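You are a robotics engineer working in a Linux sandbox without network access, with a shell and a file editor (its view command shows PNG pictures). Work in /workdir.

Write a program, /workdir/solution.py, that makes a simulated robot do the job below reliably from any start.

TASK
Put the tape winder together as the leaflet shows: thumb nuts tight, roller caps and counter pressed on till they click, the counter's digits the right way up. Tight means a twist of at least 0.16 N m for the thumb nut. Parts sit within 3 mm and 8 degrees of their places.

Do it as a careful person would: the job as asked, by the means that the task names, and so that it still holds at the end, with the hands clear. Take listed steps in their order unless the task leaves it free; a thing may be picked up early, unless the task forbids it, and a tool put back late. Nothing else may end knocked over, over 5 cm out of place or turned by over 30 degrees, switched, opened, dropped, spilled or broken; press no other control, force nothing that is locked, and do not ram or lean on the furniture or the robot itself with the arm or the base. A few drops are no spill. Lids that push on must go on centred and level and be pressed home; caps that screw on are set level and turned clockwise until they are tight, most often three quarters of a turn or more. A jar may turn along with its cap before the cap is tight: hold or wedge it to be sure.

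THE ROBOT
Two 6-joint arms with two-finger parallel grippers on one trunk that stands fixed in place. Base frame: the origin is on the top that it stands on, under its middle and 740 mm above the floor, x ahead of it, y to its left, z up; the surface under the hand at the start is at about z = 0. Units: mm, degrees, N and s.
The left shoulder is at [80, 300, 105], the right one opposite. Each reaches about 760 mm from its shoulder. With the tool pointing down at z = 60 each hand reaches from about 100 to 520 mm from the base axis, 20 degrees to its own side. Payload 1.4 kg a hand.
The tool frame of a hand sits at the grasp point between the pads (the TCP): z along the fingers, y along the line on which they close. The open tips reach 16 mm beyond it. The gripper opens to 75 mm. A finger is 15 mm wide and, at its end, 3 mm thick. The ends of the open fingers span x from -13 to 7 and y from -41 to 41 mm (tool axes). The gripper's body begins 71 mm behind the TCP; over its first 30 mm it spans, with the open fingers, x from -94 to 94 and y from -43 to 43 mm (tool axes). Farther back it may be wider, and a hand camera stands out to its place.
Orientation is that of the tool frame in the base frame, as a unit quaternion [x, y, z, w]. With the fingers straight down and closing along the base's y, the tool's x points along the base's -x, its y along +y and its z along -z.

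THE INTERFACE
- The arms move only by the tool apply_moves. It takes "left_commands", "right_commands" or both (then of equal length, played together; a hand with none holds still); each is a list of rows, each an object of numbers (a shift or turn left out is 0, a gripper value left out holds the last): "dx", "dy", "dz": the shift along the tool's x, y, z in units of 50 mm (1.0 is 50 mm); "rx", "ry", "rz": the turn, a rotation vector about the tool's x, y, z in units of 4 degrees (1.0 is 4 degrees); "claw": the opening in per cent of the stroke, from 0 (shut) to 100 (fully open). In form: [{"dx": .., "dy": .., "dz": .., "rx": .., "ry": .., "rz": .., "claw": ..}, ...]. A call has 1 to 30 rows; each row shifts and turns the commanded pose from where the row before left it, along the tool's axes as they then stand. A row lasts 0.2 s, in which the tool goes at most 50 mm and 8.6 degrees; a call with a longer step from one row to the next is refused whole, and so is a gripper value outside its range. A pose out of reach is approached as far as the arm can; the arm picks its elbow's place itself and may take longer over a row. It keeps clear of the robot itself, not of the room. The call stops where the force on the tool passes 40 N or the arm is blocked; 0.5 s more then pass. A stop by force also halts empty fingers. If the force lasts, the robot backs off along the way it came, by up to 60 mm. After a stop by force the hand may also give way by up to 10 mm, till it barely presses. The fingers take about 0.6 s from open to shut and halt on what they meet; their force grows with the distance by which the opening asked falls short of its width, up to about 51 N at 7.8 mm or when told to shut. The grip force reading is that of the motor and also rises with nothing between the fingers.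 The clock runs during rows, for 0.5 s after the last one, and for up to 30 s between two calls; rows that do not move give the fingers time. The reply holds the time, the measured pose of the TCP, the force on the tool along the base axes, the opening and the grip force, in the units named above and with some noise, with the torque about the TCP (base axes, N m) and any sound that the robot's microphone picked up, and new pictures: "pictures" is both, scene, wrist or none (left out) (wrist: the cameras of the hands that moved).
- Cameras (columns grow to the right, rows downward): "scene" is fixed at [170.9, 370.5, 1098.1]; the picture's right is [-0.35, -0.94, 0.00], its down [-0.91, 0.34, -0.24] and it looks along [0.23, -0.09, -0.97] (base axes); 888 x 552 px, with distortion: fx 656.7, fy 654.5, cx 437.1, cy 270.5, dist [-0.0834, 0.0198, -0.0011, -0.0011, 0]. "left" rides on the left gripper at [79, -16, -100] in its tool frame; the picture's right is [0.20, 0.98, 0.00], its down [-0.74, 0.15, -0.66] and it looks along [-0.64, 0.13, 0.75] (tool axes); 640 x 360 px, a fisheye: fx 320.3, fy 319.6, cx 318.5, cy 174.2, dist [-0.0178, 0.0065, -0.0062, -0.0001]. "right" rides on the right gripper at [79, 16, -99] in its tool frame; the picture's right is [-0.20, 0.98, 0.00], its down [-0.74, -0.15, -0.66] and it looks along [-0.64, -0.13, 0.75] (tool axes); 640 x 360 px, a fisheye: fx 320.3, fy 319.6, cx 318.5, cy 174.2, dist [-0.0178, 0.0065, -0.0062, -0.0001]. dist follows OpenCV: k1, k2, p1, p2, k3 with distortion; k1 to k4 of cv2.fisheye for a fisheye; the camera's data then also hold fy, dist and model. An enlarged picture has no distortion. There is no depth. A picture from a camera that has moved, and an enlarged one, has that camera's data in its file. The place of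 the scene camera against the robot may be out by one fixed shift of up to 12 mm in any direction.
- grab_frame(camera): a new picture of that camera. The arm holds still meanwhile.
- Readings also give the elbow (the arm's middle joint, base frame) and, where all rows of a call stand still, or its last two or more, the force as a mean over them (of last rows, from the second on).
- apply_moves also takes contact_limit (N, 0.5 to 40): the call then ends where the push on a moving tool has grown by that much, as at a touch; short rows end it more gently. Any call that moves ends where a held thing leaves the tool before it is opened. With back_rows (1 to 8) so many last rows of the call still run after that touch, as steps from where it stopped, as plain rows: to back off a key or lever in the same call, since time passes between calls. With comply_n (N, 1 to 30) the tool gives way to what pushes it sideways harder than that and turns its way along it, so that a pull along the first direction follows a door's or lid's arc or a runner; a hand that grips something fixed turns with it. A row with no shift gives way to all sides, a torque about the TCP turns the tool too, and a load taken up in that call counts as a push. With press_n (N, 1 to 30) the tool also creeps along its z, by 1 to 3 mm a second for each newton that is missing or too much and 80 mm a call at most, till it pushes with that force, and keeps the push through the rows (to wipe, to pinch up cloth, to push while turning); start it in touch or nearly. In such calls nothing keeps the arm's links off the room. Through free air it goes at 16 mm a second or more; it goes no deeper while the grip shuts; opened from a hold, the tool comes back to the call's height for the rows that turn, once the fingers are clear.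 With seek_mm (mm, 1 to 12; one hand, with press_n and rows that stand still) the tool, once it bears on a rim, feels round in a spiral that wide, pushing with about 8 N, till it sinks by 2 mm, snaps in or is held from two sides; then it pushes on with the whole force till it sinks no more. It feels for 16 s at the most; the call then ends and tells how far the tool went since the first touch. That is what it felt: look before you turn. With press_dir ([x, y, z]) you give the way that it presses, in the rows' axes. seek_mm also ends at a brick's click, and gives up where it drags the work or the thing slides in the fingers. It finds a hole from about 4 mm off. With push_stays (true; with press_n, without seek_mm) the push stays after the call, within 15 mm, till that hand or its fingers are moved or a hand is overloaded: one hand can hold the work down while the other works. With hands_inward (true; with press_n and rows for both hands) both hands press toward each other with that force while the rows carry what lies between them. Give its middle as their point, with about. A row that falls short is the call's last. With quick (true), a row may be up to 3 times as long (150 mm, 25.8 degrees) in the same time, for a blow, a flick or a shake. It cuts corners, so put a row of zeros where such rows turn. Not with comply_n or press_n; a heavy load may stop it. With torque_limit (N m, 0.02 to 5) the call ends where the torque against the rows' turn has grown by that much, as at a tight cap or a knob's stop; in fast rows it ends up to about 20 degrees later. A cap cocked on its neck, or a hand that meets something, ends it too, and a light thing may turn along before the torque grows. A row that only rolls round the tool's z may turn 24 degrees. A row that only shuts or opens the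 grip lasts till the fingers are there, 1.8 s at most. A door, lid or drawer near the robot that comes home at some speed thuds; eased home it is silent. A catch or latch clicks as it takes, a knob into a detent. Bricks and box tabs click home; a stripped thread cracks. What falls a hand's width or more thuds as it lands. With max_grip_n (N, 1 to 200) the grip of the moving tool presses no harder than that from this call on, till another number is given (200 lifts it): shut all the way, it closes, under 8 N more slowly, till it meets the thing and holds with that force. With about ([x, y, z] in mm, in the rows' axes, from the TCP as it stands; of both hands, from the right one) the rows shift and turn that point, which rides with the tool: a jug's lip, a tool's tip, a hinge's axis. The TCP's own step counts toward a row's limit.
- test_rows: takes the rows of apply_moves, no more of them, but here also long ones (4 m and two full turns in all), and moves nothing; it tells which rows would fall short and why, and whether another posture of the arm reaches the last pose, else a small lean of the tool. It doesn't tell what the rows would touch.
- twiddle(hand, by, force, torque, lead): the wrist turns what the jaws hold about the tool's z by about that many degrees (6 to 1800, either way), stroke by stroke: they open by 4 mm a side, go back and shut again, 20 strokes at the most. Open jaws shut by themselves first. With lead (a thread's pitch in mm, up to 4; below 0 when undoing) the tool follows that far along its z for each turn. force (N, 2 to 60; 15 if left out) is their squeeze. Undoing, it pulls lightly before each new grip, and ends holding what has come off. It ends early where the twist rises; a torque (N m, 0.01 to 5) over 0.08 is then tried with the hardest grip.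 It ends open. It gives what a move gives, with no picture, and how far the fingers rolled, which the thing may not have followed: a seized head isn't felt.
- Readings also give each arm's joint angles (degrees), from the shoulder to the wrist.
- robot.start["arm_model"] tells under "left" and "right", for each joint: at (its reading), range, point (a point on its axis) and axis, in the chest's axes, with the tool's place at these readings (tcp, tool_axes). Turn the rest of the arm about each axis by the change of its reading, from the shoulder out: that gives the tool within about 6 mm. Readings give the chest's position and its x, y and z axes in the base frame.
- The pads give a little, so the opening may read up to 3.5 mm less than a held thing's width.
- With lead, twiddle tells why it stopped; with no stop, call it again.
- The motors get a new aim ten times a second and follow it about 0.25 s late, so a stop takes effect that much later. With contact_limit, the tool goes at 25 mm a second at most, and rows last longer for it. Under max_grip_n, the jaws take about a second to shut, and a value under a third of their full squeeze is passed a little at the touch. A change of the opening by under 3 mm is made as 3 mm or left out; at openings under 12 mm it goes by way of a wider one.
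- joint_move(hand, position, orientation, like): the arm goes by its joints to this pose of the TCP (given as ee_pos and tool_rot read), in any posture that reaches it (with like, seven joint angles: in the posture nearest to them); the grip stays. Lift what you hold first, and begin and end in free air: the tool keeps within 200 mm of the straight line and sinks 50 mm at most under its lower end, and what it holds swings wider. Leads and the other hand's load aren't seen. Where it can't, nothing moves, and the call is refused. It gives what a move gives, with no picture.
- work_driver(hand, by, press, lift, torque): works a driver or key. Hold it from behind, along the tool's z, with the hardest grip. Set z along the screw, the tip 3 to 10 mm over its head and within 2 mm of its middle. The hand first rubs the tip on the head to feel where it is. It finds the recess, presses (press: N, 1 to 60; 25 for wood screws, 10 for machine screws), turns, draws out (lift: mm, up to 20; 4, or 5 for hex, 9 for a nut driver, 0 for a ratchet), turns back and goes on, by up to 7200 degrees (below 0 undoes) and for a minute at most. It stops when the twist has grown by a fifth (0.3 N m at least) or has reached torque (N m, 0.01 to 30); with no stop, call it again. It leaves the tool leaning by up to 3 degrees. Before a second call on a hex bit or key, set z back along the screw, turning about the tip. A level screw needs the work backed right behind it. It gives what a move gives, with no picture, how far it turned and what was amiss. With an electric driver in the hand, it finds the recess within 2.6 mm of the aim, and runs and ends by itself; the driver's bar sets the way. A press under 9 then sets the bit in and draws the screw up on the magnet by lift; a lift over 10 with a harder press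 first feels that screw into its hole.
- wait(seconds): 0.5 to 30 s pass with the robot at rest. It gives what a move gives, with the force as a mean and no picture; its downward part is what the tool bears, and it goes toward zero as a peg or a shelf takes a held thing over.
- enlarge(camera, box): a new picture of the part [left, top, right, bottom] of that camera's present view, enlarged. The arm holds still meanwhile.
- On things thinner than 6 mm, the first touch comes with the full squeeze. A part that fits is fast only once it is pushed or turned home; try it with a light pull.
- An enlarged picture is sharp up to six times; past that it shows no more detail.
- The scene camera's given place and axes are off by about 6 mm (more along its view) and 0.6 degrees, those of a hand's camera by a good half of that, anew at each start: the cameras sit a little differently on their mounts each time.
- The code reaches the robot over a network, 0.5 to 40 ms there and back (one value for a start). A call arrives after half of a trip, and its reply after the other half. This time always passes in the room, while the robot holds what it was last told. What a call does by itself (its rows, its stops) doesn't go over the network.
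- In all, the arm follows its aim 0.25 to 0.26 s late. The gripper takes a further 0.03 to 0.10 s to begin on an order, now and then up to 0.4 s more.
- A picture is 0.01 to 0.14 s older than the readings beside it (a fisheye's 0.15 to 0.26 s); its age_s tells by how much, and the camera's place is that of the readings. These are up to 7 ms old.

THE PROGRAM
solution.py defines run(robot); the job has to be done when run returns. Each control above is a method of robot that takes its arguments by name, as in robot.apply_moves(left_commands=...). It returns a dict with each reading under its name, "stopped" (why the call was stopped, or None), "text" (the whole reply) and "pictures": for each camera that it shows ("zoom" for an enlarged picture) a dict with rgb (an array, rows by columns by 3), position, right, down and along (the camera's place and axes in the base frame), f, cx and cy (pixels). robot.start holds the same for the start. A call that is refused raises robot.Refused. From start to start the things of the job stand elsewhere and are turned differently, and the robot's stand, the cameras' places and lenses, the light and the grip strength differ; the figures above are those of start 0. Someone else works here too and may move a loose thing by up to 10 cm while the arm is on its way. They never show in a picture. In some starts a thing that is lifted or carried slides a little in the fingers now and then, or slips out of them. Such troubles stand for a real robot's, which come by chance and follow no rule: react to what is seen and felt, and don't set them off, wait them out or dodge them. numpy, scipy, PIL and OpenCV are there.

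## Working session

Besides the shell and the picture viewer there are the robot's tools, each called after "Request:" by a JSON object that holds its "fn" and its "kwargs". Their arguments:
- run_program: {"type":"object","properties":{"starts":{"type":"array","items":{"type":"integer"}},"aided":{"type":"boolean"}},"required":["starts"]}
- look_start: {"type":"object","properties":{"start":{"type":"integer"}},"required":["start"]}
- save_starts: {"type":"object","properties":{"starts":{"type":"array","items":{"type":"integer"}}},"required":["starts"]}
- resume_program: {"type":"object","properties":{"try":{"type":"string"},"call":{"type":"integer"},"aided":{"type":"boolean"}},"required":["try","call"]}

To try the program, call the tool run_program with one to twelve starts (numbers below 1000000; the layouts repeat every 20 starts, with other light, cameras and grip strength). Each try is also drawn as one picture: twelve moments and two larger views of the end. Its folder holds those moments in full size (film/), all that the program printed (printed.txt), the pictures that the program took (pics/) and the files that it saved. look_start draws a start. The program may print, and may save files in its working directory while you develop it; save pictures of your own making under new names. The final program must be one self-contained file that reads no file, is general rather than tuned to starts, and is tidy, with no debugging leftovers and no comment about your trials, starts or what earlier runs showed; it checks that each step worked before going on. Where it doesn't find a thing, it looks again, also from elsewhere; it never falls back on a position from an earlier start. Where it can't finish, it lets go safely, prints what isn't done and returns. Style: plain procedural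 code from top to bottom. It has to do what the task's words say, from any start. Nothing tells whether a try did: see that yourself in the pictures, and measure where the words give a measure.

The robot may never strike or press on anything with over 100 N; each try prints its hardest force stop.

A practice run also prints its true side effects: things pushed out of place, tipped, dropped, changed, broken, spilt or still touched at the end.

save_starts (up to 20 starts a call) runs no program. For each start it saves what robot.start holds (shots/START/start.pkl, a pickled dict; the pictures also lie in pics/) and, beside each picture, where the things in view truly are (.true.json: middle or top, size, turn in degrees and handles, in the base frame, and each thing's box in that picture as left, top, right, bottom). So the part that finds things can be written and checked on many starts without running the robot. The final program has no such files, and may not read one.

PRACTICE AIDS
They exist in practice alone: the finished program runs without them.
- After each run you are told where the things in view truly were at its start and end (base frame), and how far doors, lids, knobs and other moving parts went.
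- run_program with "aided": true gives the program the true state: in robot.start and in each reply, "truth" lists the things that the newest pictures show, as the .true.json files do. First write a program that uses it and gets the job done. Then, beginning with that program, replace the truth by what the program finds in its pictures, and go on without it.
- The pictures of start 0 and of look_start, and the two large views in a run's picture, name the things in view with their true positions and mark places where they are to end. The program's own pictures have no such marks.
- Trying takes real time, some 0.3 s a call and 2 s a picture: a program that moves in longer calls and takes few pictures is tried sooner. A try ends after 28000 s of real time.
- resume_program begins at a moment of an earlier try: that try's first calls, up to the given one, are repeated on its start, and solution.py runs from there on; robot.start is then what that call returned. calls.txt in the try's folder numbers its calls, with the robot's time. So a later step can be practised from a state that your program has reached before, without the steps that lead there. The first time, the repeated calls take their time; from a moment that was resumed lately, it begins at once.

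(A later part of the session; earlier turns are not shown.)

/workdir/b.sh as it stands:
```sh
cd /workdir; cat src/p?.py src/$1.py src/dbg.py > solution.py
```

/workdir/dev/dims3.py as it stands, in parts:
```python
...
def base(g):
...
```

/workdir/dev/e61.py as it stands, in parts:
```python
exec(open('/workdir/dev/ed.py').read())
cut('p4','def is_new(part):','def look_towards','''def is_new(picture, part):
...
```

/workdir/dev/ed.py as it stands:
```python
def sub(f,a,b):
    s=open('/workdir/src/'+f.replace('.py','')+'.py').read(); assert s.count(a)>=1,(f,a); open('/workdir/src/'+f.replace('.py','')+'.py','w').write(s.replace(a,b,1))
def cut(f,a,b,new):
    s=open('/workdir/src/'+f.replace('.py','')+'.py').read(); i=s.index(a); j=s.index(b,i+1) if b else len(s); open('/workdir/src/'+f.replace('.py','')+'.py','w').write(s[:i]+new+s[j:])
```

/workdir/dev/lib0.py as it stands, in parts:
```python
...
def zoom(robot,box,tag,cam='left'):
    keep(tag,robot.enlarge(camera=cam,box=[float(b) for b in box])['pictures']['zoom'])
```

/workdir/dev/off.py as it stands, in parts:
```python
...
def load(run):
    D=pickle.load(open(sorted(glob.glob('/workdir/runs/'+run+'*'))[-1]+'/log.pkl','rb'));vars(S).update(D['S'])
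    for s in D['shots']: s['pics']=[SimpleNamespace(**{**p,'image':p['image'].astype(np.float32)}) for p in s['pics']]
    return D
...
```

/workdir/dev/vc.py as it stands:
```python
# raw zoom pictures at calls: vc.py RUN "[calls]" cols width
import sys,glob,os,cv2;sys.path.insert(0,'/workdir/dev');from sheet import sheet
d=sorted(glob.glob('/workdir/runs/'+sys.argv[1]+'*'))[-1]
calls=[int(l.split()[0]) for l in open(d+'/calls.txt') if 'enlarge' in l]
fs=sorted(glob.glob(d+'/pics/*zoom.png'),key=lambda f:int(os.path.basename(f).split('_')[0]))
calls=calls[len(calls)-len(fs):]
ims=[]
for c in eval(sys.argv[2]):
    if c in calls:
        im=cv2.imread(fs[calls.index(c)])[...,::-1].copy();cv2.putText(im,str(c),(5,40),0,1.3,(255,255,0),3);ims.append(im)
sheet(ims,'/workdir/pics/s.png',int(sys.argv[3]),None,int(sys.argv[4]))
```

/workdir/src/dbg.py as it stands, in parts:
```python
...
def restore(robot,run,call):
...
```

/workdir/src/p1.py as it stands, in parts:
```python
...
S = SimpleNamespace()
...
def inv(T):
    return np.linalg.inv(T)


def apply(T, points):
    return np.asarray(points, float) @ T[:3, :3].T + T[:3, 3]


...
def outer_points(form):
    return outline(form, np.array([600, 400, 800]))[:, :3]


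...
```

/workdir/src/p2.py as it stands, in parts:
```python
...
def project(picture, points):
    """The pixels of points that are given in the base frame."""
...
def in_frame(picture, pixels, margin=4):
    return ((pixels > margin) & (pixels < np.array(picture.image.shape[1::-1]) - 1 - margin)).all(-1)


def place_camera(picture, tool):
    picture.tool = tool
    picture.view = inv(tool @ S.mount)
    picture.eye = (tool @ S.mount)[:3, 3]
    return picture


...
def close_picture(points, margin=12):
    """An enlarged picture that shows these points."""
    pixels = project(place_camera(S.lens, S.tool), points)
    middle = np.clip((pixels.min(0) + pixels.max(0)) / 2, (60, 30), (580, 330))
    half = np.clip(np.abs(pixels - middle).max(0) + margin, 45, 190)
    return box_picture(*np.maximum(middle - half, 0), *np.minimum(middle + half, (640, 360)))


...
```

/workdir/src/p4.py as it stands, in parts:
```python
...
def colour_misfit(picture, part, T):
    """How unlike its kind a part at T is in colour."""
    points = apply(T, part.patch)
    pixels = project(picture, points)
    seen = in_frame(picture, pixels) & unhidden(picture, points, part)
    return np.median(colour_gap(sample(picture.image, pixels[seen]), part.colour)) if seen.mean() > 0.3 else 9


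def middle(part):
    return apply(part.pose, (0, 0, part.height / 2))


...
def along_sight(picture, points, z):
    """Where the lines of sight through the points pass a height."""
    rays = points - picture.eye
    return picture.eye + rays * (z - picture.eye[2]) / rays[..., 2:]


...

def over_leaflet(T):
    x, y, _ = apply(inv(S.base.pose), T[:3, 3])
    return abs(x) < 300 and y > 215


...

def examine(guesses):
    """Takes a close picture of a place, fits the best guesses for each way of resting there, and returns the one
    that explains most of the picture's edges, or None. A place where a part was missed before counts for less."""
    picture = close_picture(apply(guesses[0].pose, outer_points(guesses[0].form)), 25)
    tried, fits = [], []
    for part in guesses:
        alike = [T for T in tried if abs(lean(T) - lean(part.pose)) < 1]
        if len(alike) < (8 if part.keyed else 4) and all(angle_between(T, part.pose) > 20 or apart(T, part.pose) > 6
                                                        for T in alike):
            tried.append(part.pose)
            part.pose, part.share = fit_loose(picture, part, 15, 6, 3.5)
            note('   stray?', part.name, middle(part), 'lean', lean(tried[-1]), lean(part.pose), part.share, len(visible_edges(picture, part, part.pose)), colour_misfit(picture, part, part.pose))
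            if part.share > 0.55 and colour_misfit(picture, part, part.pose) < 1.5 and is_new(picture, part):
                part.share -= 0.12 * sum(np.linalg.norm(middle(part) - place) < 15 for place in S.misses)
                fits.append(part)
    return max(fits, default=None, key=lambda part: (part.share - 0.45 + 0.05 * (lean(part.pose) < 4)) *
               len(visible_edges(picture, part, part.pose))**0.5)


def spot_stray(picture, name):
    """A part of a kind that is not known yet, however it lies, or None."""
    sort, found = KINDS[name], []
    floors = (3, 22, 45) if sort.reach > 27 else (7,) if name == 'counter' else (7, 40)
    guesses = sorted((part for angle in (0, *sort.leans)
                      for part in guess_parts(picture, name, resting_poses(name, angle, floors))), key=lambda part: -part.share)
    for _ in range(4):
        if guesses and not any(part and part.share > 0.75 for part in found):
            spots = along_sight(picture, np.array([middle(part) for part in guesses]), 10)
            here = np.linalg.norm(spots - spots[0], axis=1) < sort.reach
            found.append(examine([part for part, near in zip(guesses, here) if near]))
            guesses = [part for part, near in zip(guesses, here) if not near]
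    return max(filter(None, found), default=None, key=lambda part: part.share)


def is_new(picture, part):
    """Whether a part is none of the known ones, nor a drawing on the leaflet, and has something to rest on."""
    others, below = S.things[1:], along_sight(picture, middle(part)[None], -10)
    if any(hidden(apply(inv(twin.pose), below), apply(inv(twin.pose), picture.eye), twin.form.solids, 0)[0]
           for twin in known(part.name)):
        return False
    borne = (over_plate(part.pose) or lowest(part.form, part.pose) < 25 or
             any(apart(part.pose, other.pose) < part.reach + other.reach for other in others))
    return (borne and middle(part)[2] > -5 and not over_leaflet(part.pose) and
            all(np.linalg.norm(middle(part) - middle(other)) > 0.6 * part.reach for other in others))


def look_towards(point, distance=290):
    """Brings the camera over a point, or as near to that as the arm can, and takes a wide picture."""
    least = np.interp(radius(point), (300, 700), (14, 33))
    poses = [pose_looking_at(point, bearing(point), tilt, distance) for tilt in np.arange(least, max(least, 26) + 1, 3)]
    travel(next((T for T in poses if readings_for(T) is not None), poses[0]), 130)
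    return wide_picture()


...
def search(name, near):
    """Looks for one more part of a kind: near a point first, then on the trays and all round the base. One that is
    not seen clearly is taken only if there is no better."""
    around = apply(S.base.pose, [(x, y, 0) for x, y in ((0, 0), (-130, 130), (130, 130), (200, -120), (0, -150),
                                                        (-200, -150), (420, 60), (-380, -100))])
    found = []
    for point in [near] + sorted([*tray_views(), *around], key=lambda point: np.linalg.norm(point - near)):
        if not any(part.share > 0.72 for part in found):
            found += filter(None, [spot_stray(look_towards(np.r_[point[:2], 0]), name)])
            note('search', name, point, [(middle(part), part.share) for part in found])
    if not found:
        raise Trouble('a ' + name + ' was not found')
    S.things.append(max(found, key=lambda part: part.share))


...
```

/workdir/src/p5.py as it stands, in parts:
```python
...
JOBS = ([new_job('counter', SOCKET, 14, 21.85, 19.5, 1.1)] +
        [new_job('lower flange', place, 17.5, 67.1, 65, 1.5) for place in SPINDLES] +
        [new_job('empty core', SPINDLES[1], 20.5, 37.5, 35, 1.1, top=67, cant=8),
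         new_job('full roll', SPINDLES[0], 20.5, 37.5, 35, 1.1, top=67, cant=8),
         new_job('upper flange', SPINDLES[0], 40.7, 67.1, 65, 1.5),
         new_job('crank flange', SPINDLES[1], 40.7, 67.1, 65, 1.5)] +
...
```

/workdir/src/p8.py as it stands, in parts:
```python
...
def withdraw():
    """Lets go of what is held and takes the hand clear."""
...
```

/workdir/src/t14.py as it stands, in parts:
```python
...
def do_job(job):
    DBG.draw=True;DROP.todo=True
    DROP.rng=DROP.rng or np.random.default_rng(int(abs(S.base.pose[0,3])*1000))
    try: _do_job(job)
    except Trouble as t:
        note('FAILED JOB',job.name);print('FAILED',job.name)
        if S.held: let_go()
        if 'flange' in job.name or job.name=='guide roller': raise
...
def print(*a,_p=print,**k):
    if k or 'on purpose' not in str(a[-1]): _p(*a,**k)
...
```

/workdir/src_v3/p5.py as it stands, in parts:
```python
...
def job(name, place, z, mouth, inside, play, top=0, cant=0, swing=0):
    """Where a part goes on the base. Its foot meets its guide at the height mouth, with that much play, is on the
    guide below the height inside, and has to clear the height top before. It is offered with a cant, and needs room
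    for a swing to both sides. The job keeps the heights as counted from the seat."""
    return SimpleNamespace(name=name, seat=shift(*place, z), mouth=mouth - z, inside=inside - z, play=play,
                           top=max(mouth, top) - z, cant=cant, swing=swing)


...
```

Request:
{"fn": "run_program", "kwargs": {"starts": [61,62,64]}}

```text
start 61: the program ran to its end; ended at 3581 s after 1727 calls; force stops 0; side effects: none; picture: runs/053_start61/film.png
truly, at the start (base frame, mm): winder base middle [373.0, 290.0, 34.0], turned -131.0 degrees; lower flange middle [707.0, 445.0, 14.0], turned -135.0 degrees; lower flange middle [622.0, 361.0, 14.0], turned -135.0 degrees; full roll middle [631.0, 539.0, 14.0], turned -135.0 degrees; upper flange middle [304.0, 42.0, 12.0], turned -135.0 degrees; empty core middle [576.0, 484.0, 14.0], turned -135.0 degrees; crank flange middle [219.0, -42.0, 12.0], turned -135.0 degrees; guide roller middle [260.0, 120.0, 16.0], turned -135.0 degrees; guide roller middle [222.0, 82.0, 16.0], turned -135.0 degrees; guide roller middle [184.0, 44.0, 16.0], turned -135.0 degrees; thumb nut middle [99.0, 47.0, 13.0], turned 135.0 degrees; thumb nut middle [143.0, 3.0, 13.0], turned 135.0 degrees; roller cap middle [216.0, 164.0, 11.0], turned 135.0 degrees; roller cap middle [178.0, 126.0, 11.0], turned 135.0 degrees; roller cap middle [140.0, 88.0, 11.0], turned 135.0 degrees; counter middle [525.0, 433.0, 23.0], turned -135.0 degrees
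truly, at the end (base frame, mm): winder base middle [373.0, 290.0, 34.0], turned -131.0 degrees; lower flange middle [331.0, 213.0, 28.0], turned -158.0 degrees; lower flange middle [445.0, 342.0, 28.0], turned -154.0 degrees; full roll middle [445.0, 343.0, 31.0], turned -146.0 degrees; upper flange middle [445.0, 342.0, 49.0], turned -81.0 degrees; empty core middle [330.0, 213.0, 31.0], turned -176.0 degrees; crank flange middle [331.0, 213.0, 49.0], turned -131.0 degrees; guide roller middle [343.0, 317.0, 30.0], turned -101.0 degrees; guide roller middle [370.0, 375.0, 30.0], turned -73.0 degrees; guide roller middle [288.0, 282.0, 30.0], turned -73.0 degrees; thumb nut middle [331.0, 213.0, 75.0], turned -166.0 degrees; thumb nut middle [445.0, 342.0, 75.0], turned -144.0 degrees; roller cap middle [343.0, 317.0, 50.0], turned -13.0 degrees; roller cap middle [370.0, 375.0, 50.0], turned -160.0 degrees; roller cap middle [288.0, 282.0, 50.0], turned -157.0 degrees; counter middle [396.0, 271.0, 33.0], turned -132.0 degrees
Trying again: the full roll was not where it had been
Trying again: the fingers did not close on the thumb nut
Trying again: the thumb nut was not where it had been
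Trying again: the thumb nut was not where it had been
Trying again: the thumb nut was not where it had been
Trying again: the fingers did not close on the thumb nut
Trying again: the thumb nut was not where it had been
Trying again: the thumb nut was not where it had been
Trying again: the roller cap was not where it had been
The tape winder is put together.

start 62: the program ran to its end; ended at 4835 s after 2198 calls; force stops 0; side effects: none; picture: runs/053_start62/film.png
truly, at the start (base frame, mm): winder base middle [470.0, 282.0, 34.0], turned -138.0 degrees; lower flange middle [778.0, 445.0, 14.0], turned -135.0 degrees; lower flange middle [693.0, 361.0, 14.0], turned -135.0 degrees; full roll middle [701.0, 539.0, 14.0], turned -135.0 degrees; upper flange middle [375.0, 42.0, 12.0], turned -135.0 degrees; empty core middle [647.0, 484.0, 14.0], turned -135.0 degrees; crank flange middle [290.0, -42.0, 12.0], turned -135.0 degrees; guide roller middle [331.0, 120.0, 16.0], turned -135.0 degrees; guide roller middle [293.0, 82.0, 16.0], turned -135.0 degrees; guide roller middle [255.0, 44.0, 16.0], turned -135.0 degrees; thumb nut middle [170.0, 47.0, 13.0], turned 135.0 degrees; thumb nut middle [214.0, 3.0, 13.0], turned 135.0 degrees; roller cap middle [287.0, 164.0, 11.0], turned 135.0 degrees; roller cap middle [249.0, 126.0, 11.0], turned 135.0 degrees; roller cap middle [211.0, 88.0, 11.0], turned 135.0 degrees; counter middle [595.0, 433.0, 23.0], turned -135.0 degrees
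truly, at the end (base frame, mm): winder base middle [470.0, 282.0, 34.0], turned -138.0 degrees; lower flange middle [419.0, 209.0, 28.0], turned -160.0 degrees; lower flange middle [547.0, 324.0, 28.0], turned -119.0 degrees; full roll middle [547.0, 323.0, 31.0], turned -144.0 degrees; upper flange middle [547.0, 325.0, 49.0], turned -95.0 degrees; empty core middle [418.0, 209.0, 31.0], turned -169.0 degrees; crank flange middle [419.0, 209.0, 49.0], turned -138.0 degrees; guide roller middle [443.0, 311.0, 30.0], turned -30.0 degrees; guide roller middle [385.0, 283.0, 30.0], turned -74.0 degrees; guide roller middle [477.0, 366.0, 30.0], turned -68.0 degrees; thumb nut middle [419.0, 209.0, 75.0], turned -177.0 degrees; thumb nut middle [181.0, 52.0, 13.0], turned -78.0 degrees; roller cap middle [443.0, 311.0, 50.0], turned 93.0 degrees; roller cap middle [385.0, 283.0, 50.0], turned -172.0 degrees; roller cap middle [477.0, 366.0, 50.0], turned -155.0 degrees; counter middle [490.0, 259.0, 33.0], turned -137.0 degrees
Trying again: stopped in row 5 (left hand): the held thing left the tool; the commanded pose is now the measured one
Trying again: stopped in row 3 (left hand): the held thing left the tool; the commanded pose is now the measured one
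Trying again: the thumb nut was not where it had been
Trying again: the fingers did not close on the thumb nut
Trying again: no way was found to take the thumb nut
Trying again: the thumb nut was not where it had been
Trying again: the thumb nut was not where it had been
Trying again: no way was found to take the thumb nut
Trying again: the thumb nut was not where it had been
Trying again: the thumb nut was not where it had been
Trying again: the thumb nut was not where it had been
Trying again: the thumb nut does not lie as it seemed to
Trying again: the thumb nut was not where it had been
FAILED thumb nut
The tape winder is put together.

start 64: the program ran to its end; ended at 1580 s after 878 calls; force stops 0; side effects: none; picture: runs/053_start64/film.png
truly, at the start (base frame, mm): winder base middle [423.0, 244.0, 34.0], turned -140.0 degrees; lower flange middle [742.0, 410.0, 14.0], turned -135.0 degrees; lower flange middle [658.0, 325.0, 14.0], turned -135.0 degrees; full roll middle [666.0, 503.0, 14.0], turned -135.0 degrees; upper flange middle [339.0, 7.0, 12.0], turned -135.0 degrees; empty core middle [612.0, 449.0, 14.0], turned -135.0 degrees; crank flange middle [255.0, -78.0, 12.0], turned -135.0 degrees; guide roller middle [296.0, 85.0, 16.0], turned -135.0 degrees; guide roller middle [257.0, 47.0, 16.0], turned -135.0 degrees; guide roller middle [219.0, 8.0, 16.0], turned -135.0 degrees; thumb nut middle [134.0, 11.0, 13.0], turned 135.0 degrees; thumb nut middle [178.0, -33.0, 13.0], turned 135.0 degrees; roller cap middle [252.0, 129.0, 11.0], turned 135.0 degrees; roller cap middle [214.0, 91.0, 11.0], turned 135.0 degrees; roller cap middle [175.0, 52.0, 11.0], turned 135.0 degrees; counter middle [560.0, 397.0,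 23.0], turned -135.0 degrees
truly, at the end (base frame, mm): winder base middle [423.0, 244.0, 34.0], turned -140.0 degrees; lower flange middle [370.0, 173.0, 28.0], turned -162.0 degrees; lower flange middle [502.0, 285.0, 28.0], turned -127.0 degrees; full roll middle [502.0, 285.0, 31.0], turned -131.0 degrees; upper flange middle [502.0, 284.0, 49.0], turned -96.0 degrees; empty core middle [370.0, 173.0, 31.0], turned -166.0 degrees; crank flange middle [370.0, 173.0, 49.0], turned -140.0 degrees; guide roller middle [432.0, 328.0, 30.0], turned -107.0 degrees; guide roller middle [397.0, 274.0, 30.0], turned -82.0 degrees; guide roller middle [338.0, 248.0, 30.0], turned -84.0 degrees; thumb nut middle [370.0, 173.0, 75.0], turned -170.0 degrees; thumb nut middle [501.0, 284.0, 75.0], turned -156.0 degrees; roller cap middle [397.0, 274.0, 50.0], turned -100.0 degrees; roller cap middle [432.0, 328.0, 50.0], turned -166.0 degrees; roller cap middle [338.0, 248.0, 50.0], turned -173.0 degrees; counter middle [442.0, 221.0, 33.0], turned -139.0 degrees
The tape winder is put together.
```

```bash
cd /workdir; sh b.sh t0; grep -n "=====\|TROUBLE\|DROP\|FAILED" runs/053_start62/log.txt | grep -A22 "===== thumb" | cut -c1-130 | head -30
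```

```text
555:[519] ===== thumb nut None
562:[528] DROP thumb nut [174.01  54.98  44.71]
563:[531] TROUBLE dropped on purpose
945:[652] ===== thumb nut None
952:[661] DROP thumb nut [226.11  17.16  49.29]
953:[664] TROUBLE dropped on purpose
1681:[865] TROUBLE the thumb nut was not where it had been
2031:[976] TROUBLE the fingers did not close on the thumb nut
2408:[1069] TROUBLE no way was found to take the thumb nut
2746:[1167] TROUBLE the thumb nut was not where it had been
3102:[1271] TROUBLE the thumb nut was not where it had been
3479:[1364] TROUBLE no way was found to take the thumb nut
3846:[1462] TROUBLE the thumb nut was not where it had been
4205:[1560] TROUBLE the thumb nut was not where it had been
4592:[1674] TROUBLE the thumb nut was not where it had been
4597:[1683] TROUBLE the thumb nut does not lie as it seemed to
4954:[1785] TROUBLE the thumb nut was not where it had been
4955:[1785] FAILED JOB thumb nut
4958:[1789] ===== guide roller None
4967:[1800] DROP guide roller [310.99 103.62  48.24]
4968:[1803] TROUBLE dropped on purpose
4996:[1833] ===== guide roller None
5003:[1842] DROP guide roller [323.79 106.4   51.28]
5004:[1845] TROUBLE dropped on purpose
5032:[1875] ===== guide roller None
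5040:[1885] DROP guide roller [346.03 119.74  58.17]
```

```bash
cd /workdir && sed 's/np.float64//g' runs/053_start62/log.txt | sed -n '553,1700p' | awk '!/stray/ || ($(NF-2)>0.62)' | grep -v "settle\|base \[\|>>" | sed -E 's/([0-9]\.[0-9]{2})[0-9]+/\1/g; s/ +/ /g; s/array//g' | awk '!/search/ || prev!=$NF {print} {if(/search/)prev=$NF}' | cut -c1-170 | head -70
```

```text
[519] on seat crank flange [ 0.02 0.13 -0.31 -0.05 0.16 -0.32] 0.83 1.02
[519] ===== thumb nut None
[519] plan thumb nut ((-67.13), 16, 0) 0.2
[523] loose thumb nut [163.45 55.73 8.05] moved [0.19 0.57 2.9 ] lean 0.15 0.67 0.28
[525] loose thumb nut [163.18 56.01 8.67] moved [-0.26 0.28 0.62] lean 0.16 0.71 0.41
[526] grasp miss [-0.11 -0.5 -0.13 0.12 -1.22 0.02]
[527] gap 28.9 30 33.2
[528] DROP thumb nut [174.01 54.98 44.71]
[531] TROUBLE dropped on purpose
[539] stray? thumb nut [166.56 53.77 15.53] lean 0.0 1.54 0.65 162 0.32
[542] search thumb nut [174.56 54.42 45.2 ] [(([166.56, 53.77, 15.53]), (0.64))]
[553] stray? thumb nut [166.21 51.23 13.05] lean 0.0 1.27 0.69 52 9
[553] stray? thumb nut [166.32 53.92 20.32] lean 45.0 31.72 0.63 75 9
[563] search thumb nut [326.09 18.34 1.27] [(([166.56, 53.77, 15.53]), (0.64)), (([524.88, 77.6 , 18.83]), (0.57))]
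[574] stray? thumb nut [505.58 289.88 17.2 ] lean 0.0 0.52 0.67 16 9
[626] plan thumb nut ((-66.63), 16, 0) 0.16
[631] loose thumb nut [165.74 52.73 7.98] moved [-0.71 -0.82 1.45] lean 0.15 0.68 0.28
[633] loose thumb nut [165.62 52.84 8.35] moved [-0.13 0.11 0.36] lean 0.18 0.7 0.35
[634] grasp miss [-0.94 1.43 -1.07 0.08 -1.16 -0.34]
[635] gap 28.9 30 33.3
[637] held thumb nut [ 0.14 0.05 -0.1 -0.14 -0.77 -0. ] 0.78
[640] held? [ 0.26 -0.07 -0.4 -0.01 0.21 0. ] 0.89
[641] held thumb nut [ 0.16 -0.07 -0.22 -0.16 0.09 0. ] 0.78
[643] held? [ 0.21 -0.04 -0.27 0.04 0.11 0. ] 0.85
[643] line up [-0.78 8.24 0.64] askew 0.09
[646] held? [ 0.2 -0.04 -0.27 0.03 0.13 0. ] 0.85
[646] line up [-0.12 8.48 0.7 ] askew 0.19
[648] held? [-0.01 -0.08 -0.13 0.08 -0.6 -0. ] 0.86
[649] held thumb nut [ 0.08 -0.01 0.15 -0.04 -1.67 -0. ] 0.79
[649] lowered [ -0.05 -0.15 7.94 -0.21 -0.02 120.19] inside 8.4 [-2.3, 0.7, 2.6]
[652] ===== thumb nut None
[652] plan thumb nut ((-62.98), 22, 0) 3.51
[656] loose thumb nut [207.57 12.07 8.12] moved [-0. 1.55 3.02] lean 0.14 0.69 0.32
[658] loose thumb nut [207.85 12.17 8.86] moved [0.28 0.11 0.74] lean 0.19 0.76 0.29
[659] grasp miss [ 1.55 0.73 0.37 0.07 -0.5 -0.3 ]
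[660] gap 28.5 30 34.1
[661] DROP thumb nut [226.11 17.16 49.29]
[664] TROUBLE dropped on purpose
[675] search thumb nut [229.03 18.95 49.9 ] []
[686] stray? thumb nut [176.74 63.04 15.74] lean 22.0 23.08 0.63 43 9
[686] stray? thumb nut [175.88 63.04 17.72] lean 45.0 45.92 0.7 23 9
[686] stray? thumb nut [176.05 64.98 20.58] lean 45.0 45.18 0.73 22 9
[686] stray? thumb nut [175.62 62.07 17.97] lean 180.0 179.27 0.9 21 9
[696] search thumb nut [326.2 18.13 -0.29] [(([525.93, 78.08, 17.38]), (0.55))]
[762] tray [636.61 395.96 0. 0. 0. 45. ] 0.16
[762] righting thumb nut ((21.42), (-44.13), 20, 0)
[762] righting thumb nut ((21.42), (-44.13), 20, 0)
[766] loose thumb nut [524.65 79.58 8.53] moved [ 3.02 -2.68 -2.14] lean 44.31 0.6 0.84
[768] loose thumb nut [526.26 73.93 7.24] moved [ 1.62 -5.65 -1.29] lean 40.72 0.56 0.92
[773] loose thumb nut [528.19 70.8 6.33] moved [ 1.93 -3.13 -0.91] lean 35.52 0.54 0.82
[781] search thumb nut [526.26 73.93 7.24] []
[807] stray? thumb nut [654.95 192.1 17.39] lean 45.0 43.49 0.66 231 0.77
[807] stray? thumb nut [655.44 195.46 19.19] lean 45.0 43.47 0.63 232 1.41
[809] search thumb nut [646.57 282.68 -0.09] [(([654.95, 192.1 , 17.39]), (0.65))]
[813] stray? thumb nut [175.68 62.3 17.64] lean 180.0 179.54 0.86 37 9
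[823] search thumb nut [234.24 245.43 -0.47] [(([654.95, 192.1 , 17.39]), (0.65)), (([174.93, 63.26, 17.03]), (0.55))]
[837] search thumb nut [361.96 402.24 -0.41] [(([654.95, 192.1 , 17.39]), (0.65)), (([174.93, 63.26, 17.03]), (0.55)), (([463.92, 284.72, 31.97]), (0.57))]
[865] TROUBLE the thumb nut was not where it had been
[870] tray [681.17 439.65 0. 0. 0. 45. ] 0.57
[870] righting thumb nut ((61.63), (-42.20), 30, 20)
[870] righting thumb nut ((61.63), (-42.20), 30, 20)
[874] loose thumb nut [652.04 196.06 9.24] moved [ 1.68 -0.2 -1.62] lean 34.19 0.64 1.0
[876] loose thumb nut [656.35 193.78 6.92] moved [ 4.31 -2.28 -2.32] lean 27.71 0.62 1.14
[881] loose thumb nut [659.29 194.6 10.78] moved [2.94 0.82 3.86] lean 25.28 0.59 1.68
[881] grasp miss [ 0.63 1.99 -0.94 6.28 25.29 6.44]
[882] gap 1.1 30 0.0
```

```bash
cd /workdir && grep "enlarge" runs/053_start62/calls.txt | awk '$1>660 && $1<700 {printf "%s ", $1}'; echo; sed 's/np.float64//g' runs/053_start62/log.txt | awk '{n=substr($1,2)+0} n>664 && n<=675' | sed -E 's/([0-9]\.[0-9]{2})[0-9]+/\1/g; s/ +/ /g' | cut -c1-120 | awk 'NR%2==1' | head -24
```

```text
671 672 673 674 675 678 679 680 681 682 685 686 687 688 689 692 693 694 695 696 699 
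[672] stray? thumb nut [175.77 63.59 16. ] lean 0.0 0.0 0.0 0 9
[672] stray? thumb nut [173.41 62.55 18.42] lean 22.0 22.0 0.0 0 9
[672] stray? thumb nut [172.8 64.23 18.42] lean 22.0 22.0 0.0 0 9
[672] stray? thumb nut [175.89 61.06 19.16] lean 45.0 45.0 0.0 0 9
[672] stray? thumb nut [178.28 58.9 16. ] lean 180.0 180.0 0.0 0 9
[672] stray? thumb nut [177.72 63.66 22. ] lean 90.0 90.0 0.0 0 9
[672] stray? thumb nut [175.44 64.03 22. ] lean 90.0 90.0 0.0 0 9
[673] stray? thumb nut [297.31 132.99 48.35] lean 45.0 42.02 0.14 158 1.1
[673] stray? thumb nut [296.68 132.12 48.75] lean 45.0 43.42 0.1 162 1.12
[673] stray? thumb nut [300.97 133.27 59.77] lean 90.0 90.7 0.04 167 1.31
[673] stray? thumb nut [305.46 139.22 51.9 ] lean 90.0 90.26 0.07 168 1.15
[673] stray? thumb nut [332.84 125.25 16.28] lean 22.0 21.56 0.15 96 9
[674] stray? thumb nut [124.94 77.26 22. ] lean 90.0 90.0 0.0 0 9
[675] stray? thumb nut [146.74 95.87 22. ] lean 90.0 90.0 0.0 0 9
[675] stray? thumb nut [156.32 90.15 22. ] lean 90.0 90.0 0.0 0 9
```

```bash
cd /workdir && python3 dev/vc.py 053_start62 "[671,672,685,686]" 2 600; python3 - <<'EOF'
import json,glob
d='/workdir/runs/053_start62'
calls=[l for l in open(d+'/calls.txt') if 'enlarge' in l]
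fs=sorted(glob.glob(d+'/pics/*zoom.png'),key=lambda f:int(f.split('/')[-1].split('_')[0]))
for l,f in zip(calls,fs):
    if int(l.split()[0]) in (671,672,686):
        j=json.load(open(f[:-3]+'json'));print(l.strip()[:150],{k:j[k] for k in ('f','cx','cy')})
EOF
```

```text
671 1259.6 s enlarge {'f': 356.0, 'cx': 316.5, 'cy': 466.8}
672 1273.0 s enlarge {'f': 1301.1, 'cx': 375.4, 'cy': 804.4}
686 1306.8 s enlarge {'f': 1284.7, 'cx': 738.6, 'cy': 845.9}
```

View /workdir/pics/s.png

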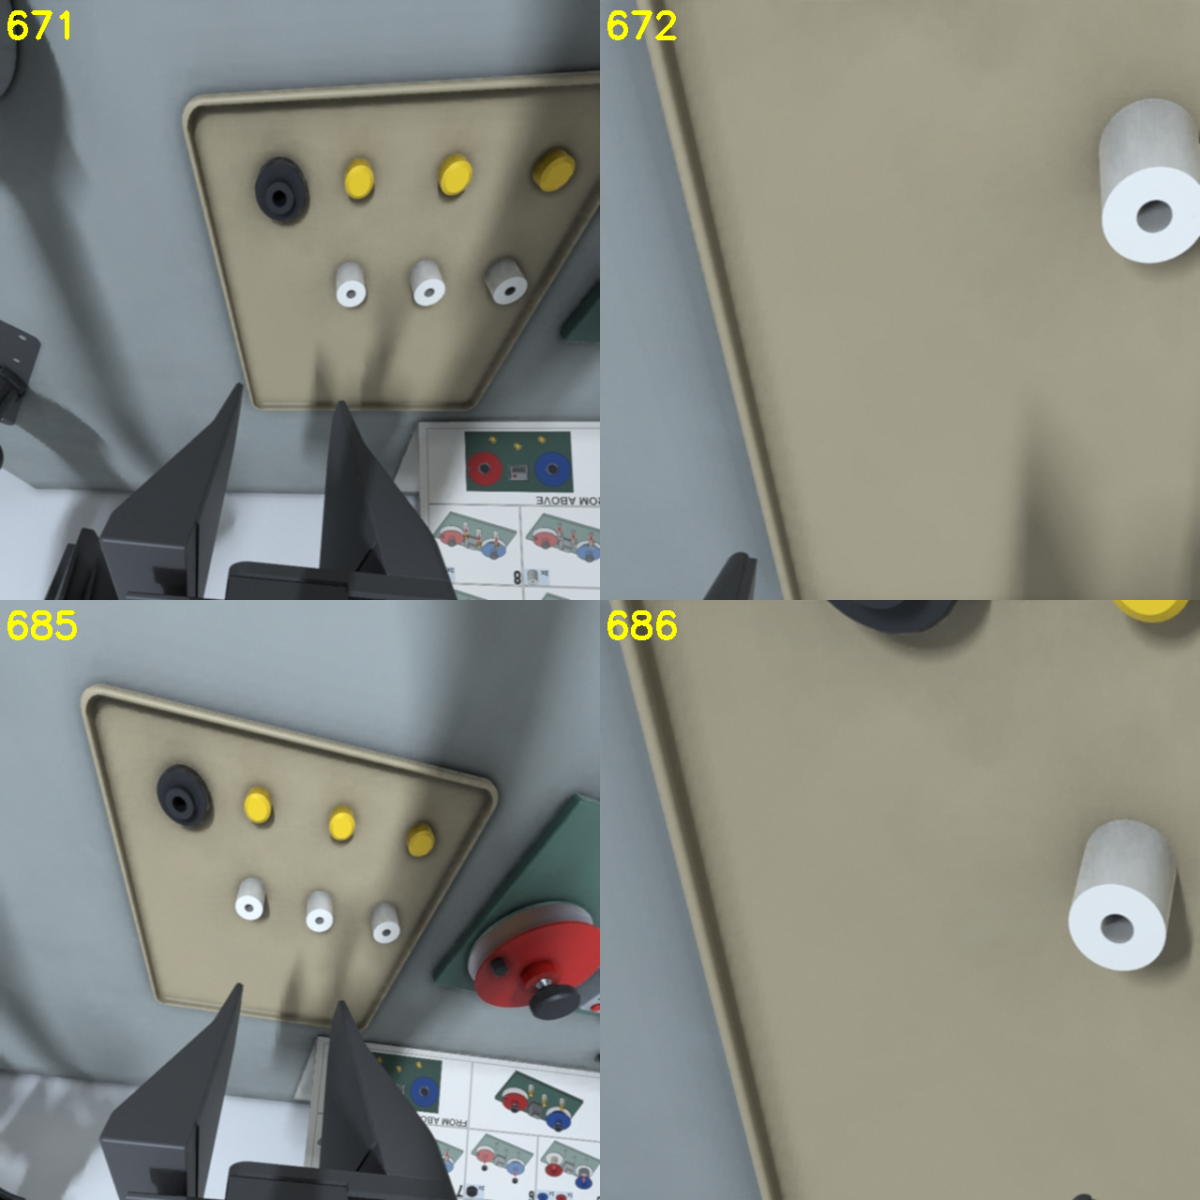

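```bash
cd /workdir && cat > dev/e62.py <<'EOF'
exec(open('/workdir/dev/ed.py').read())
sub('p4','''def examine(guesses):
''','''def examine(guesses):
''')
sub('p4','''    picture = close_picture(apply(guesses[0].pose, outer_points(guesses[0].form)), 25)
    tried, fits = [], []
''','''    points = apply(guesses[0].pose, outer_points(guesses[0].form))
    if not in_frame(S.lens, project(place_camera(S.lens, S.tool), points)).all():
        look_towards(middle(guesses[0]))
    picture = close_picture(points, 25)
    tried, fits = [], []
''')
sub('p4','''            if part.share > 0.55 and colour_misfit(picture, part, part.pose) < 1.5 and is_new(picture, part):
                part.share -= 0.12 * sum(np.linalg.norm(middle(part) - place) < 15 for place in S.misses)
''','''            misfit = colour_misfit(picture, part, part.pose)
            if part.share > 0.55 and misfit < 1.5 and is_new(picture, part):
                part.share -= 0.15 * misfit + 0.12 * sum(np.linalg.norm(middle(part) - place) < 15 for place in S.misses)
''')
sub('p4','(part.share - 0.45 + 0.05','(part.share - 0.38 + 0.05')
sub('p4','if guesses and not any(part and part.share > 0.75 for part in found):','if guesses and not any(part and part.share > 0.65 for part in found):')
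sub('p4','if not any(part.share > 0.72 for part in found):','if not any(part.share > 0.6 for part in found):')
sub('p4','''def over_leaflet(T):
    x, y, _ = apply(inv(S.base.pose), T[:3, 3])
    return abs(x) < 300 and y > 215
''','''def on_leaflet(point):
    x, y, _ = apply(inv(S.base.pose), point)
    return abs(x) < 300 and y > (190 if abs(x) < 150 else 215)
''')
sub('p4','below = S.things[1:], along_sight(picture, middle(part)[None], -10)','below = S.things[1:], along_sight(picture, middle(part)[None], -5)')
sub('p4','not over_leaflet(part.pose) and','not on_leaflet(below[0]) and')
EOF
python3 dev/e62.py && grep -n "over_leaflet" src/p?.py; cat > src/t20.py <<'EOF'
def screw_home(job): pass
_seated=seated
def seated(job,part): return True if job.name=='thumb nut' else _seated(job,part)
def run(robot):
    restore(robot,'053_start62',664)
    do_job(JOBS[8])
    withdraw()
EOF
sh b.sh t20; python3 -c "import solution"
```

```text
(no output)
```

Request:
{"fn": "resume_program", "kwargs": {"try": "053_start62", "call": 664}}

```text
start 62: the program ran to its end; ended at 1674 s after 216 calls; force stops 0; side effects: none; picture: runs/054_start62/film.png
truly, at the start (base frame, mm): winder base middle [470.0, 282.0, 34.0], turned -138.0 degrees; lower flange middle [778.0, 445.0, 14.0], turned -135.0 degrees; lower flange middle [693.0, 361.0, 14.0], turned -135.0 degrees; full roll middle [701.0, 539.0, 14.0], turned -135.0 degrees; upper flange middle [375.0, 42.0, 12.0], turned -135.0 degrees; empty core middle [647.0, 484.0, 14.0], turned -135.0 degrees; crank flange middle [290.0, -42.0, 12.0], turned -135.0 degrees; guide roller middle [331.0, 120.0, 16.0], turned -135.0 degrees; guide roller middle [293.0, 82.0, 16.0], turned -135.0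 degrees; guide roller middle [255.0, 44.0, 16.0], turned -135.0 degrees; thumb nut middle [170.0, 47.0, 13.0], turned 135.0 degrees; thumb nut middle [214.0, 3.0, 13.0], turned 135.0 degrees; roller cap middle [287.0, 164.0, 11.0], turned 135.0 degrees; roller cap middle [249.0, 126.0, 11.0], turned 135.0 degrees; roller cap middle [211.0, 88.0, 11.0], turned 135.0 degrees; counter middle [595.0, 433.0, 23.0], turned -135.0 degrees
truly, at the end (base frame, mm): winder base middle [470.0, 282.0, 34.0], turned -138.0 degrees; lower flange middle [419.0, 209.0, 28.0], turned -160.0 degrees; lower flange middle [547.0, 325.0, 28.0], turned -119.0 degrees; full roll middle [548.0, 325.0, 31.0], turned -144.0 degrees; upper flange middle [547.0, 325.0, 49.0], turned -95.0 degrees; empty core middle [418.0, 209.0, 31.0], turned -169.0 degrees; crank flange middle [419.0, 209.0, 49.0], turned -138.0 degrees; guide roller middle [331.0, 120.0, 16.0], turned -135.0 degrees; guide roller middle [293.0, 82.0, 16.0], turned -135.0 degrees; guide roller middle [255.0, 44.0, 16.0], turned -135.0 degrees; thumb nut middle [419.0, 209.0, 75.0], turned -177.0 degrees; thumb nut middle [547.0, 325.0, 75.0], turned 151.0 degrees; roller cap middle [287.0, 164.0, 11.0], turned 135.0 degrees; roller cap middle [249.0, 126.0, 11.0], turned 135.0 degrees; roller cap middle [211.0, 88.0, 11.0], turned 135.0 degrees; counter middle [490.0, 259.0, 33.0], turned -137.0 degrees
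Trying again: the thumb nut was not where it had been
```

```bash
cd /workdir && sed 's/np.float64//g' runs/054_start62/log.txt | grep "search\|TROUBLE\|righting\|set down\|plan\|gap" | sed -E 's/([0-9]\.[0-9]{2})[0-9]+/\1/g; s/ +/ /g; s/array//g' | cut -c1-150 | head -40; sh b.sh t0; cp -r src src_v7
```

```text
[665] plan thumb nut ((-62.98), 22, 0) 3.51
[683] search thumb nut [207.58 10.52 5.09] [(([176.14, 62.29, 15.95]), (0.55))]
[696] search thumb nut [192.71 -35.77 -0.4 ] [(([176.14, 62.29, 15.95]), (0.55)), (([176.63, 61.45, 16.09]), (0.55))]
[709] search thumb nut [265.62 84.68 -0.38] [(([176.14, 62.29, 15.95]), (0.55)), (([176.63, 61.45, 16.09]), (0.55)), (([176.2 , 61.14, 16.16]), (0.53)
[722] search thumb nut [326.2 18.13 -0.29] [(([176.14, 62.29, 15.95]), (0.55)), (([176.63, 61.45, 16.09]), (0.55)), (([176.2 , 61.14, 16.16]), (0.53))
[729] search thumb nut [234.24 245.43 -0.47] [(([176.14, 62.29, 15.95]), (0.55)), (([176.63, 61.45, 16.09]), (0.55)), (([176.2 , 61.14, 16.16]), (0.53
[742] search thumb nut [454.29 107.67 -0.21] [(([176.14, 62.29, 15.95]), (0.55)), (([176.63, 61.45, 16.09]), (0.55)), (([176.2 , 61.14, 16.16]), (0.53
[752] search thumb nut [462.93 291.31 -0.27] [(([176.14, 62.29, 15.95]), (0.55)), (([176.63, 61.45, 16.09]), (0.55)), (([176.2 , 61.14, 16.16]), (0.53
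[759] search thumb nut [361.96 402.24 -0.41] [(([176.14, 62.29, 15.95]), (0.55)), (([176.63, 61.45, 16.09]), (0.55)), (([176.2 , 61.14, 16.16]), (0.53
[772] search thumb nut [646.57 282.68 -0.09] [(([176.14, 62.29, 15.95]), (0.55)), (([176.63, 61.45, 16.09]), (0.55)), (([176.2 , 61.14, 16.16]), (0.53
[785] search thumb nut [509.87 536.87 -0.32] [(([176.14, 62.29, 15.95]), (0.55)), (([176.63, 61.45, 16.09]), (0.55)), (([176.2 , 61.14, 16.16]), (0.53
[792] search thumb nut [700.62 453.57 -0.1 ] [(([176.14, 62.29, 15.95]), (0.55)), (([176.63, 61.45, 16.09]), (0.55)), (([176.2 , 61.14, 16.16]), (0.53
[802] search thumb nut [754.47 394.41 -0.03] [(([176.14, 62.29, 15.95]), (0.55)), (([176.63, 61.45, 16.09]), (0.55)), (([176.2 , 61.14, 16.16]), (0.53
[812] search thumb nut [676.64 621.05 -0.19] [(([176.14, 62.29, 15.95]), (0.55)), (([176.63, 61.45, 16.09]), (0.55)), (([176.2 , 61.14, 16.16]), (0.53
[812] TROUBLE the thumb nut was not where it had been
[814] righting thumb nut ((96.35), (-63.93), 45, 0)
[823] gap 28.1 30 33.3
[825] set down [313.63 394.71 26.11] 106.13
[840] search thumb nut [317.4 393.23 21.02] [(([339.03, 383.13, 9.28]), (0.54))]
[850] search thumb nut [361.96 402.24 -0.41] [(([339.03, 383.13, 9.28]), (0.54)), (([338.68, 383.01, 8.37]), (0.55))]
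[857] search thumb nut [234.24 245.43 -0.47] [(([339.03, 383.13, 9.28]), (0.54)), (([338.68, 383.01, 8.37]), (0.55)), (([340. , 383.14, 10.09]), (0.60
[857] plan thumb nut ((16.52), 22, 0) 3.5
[865] gap 29.3 30 33.6
```

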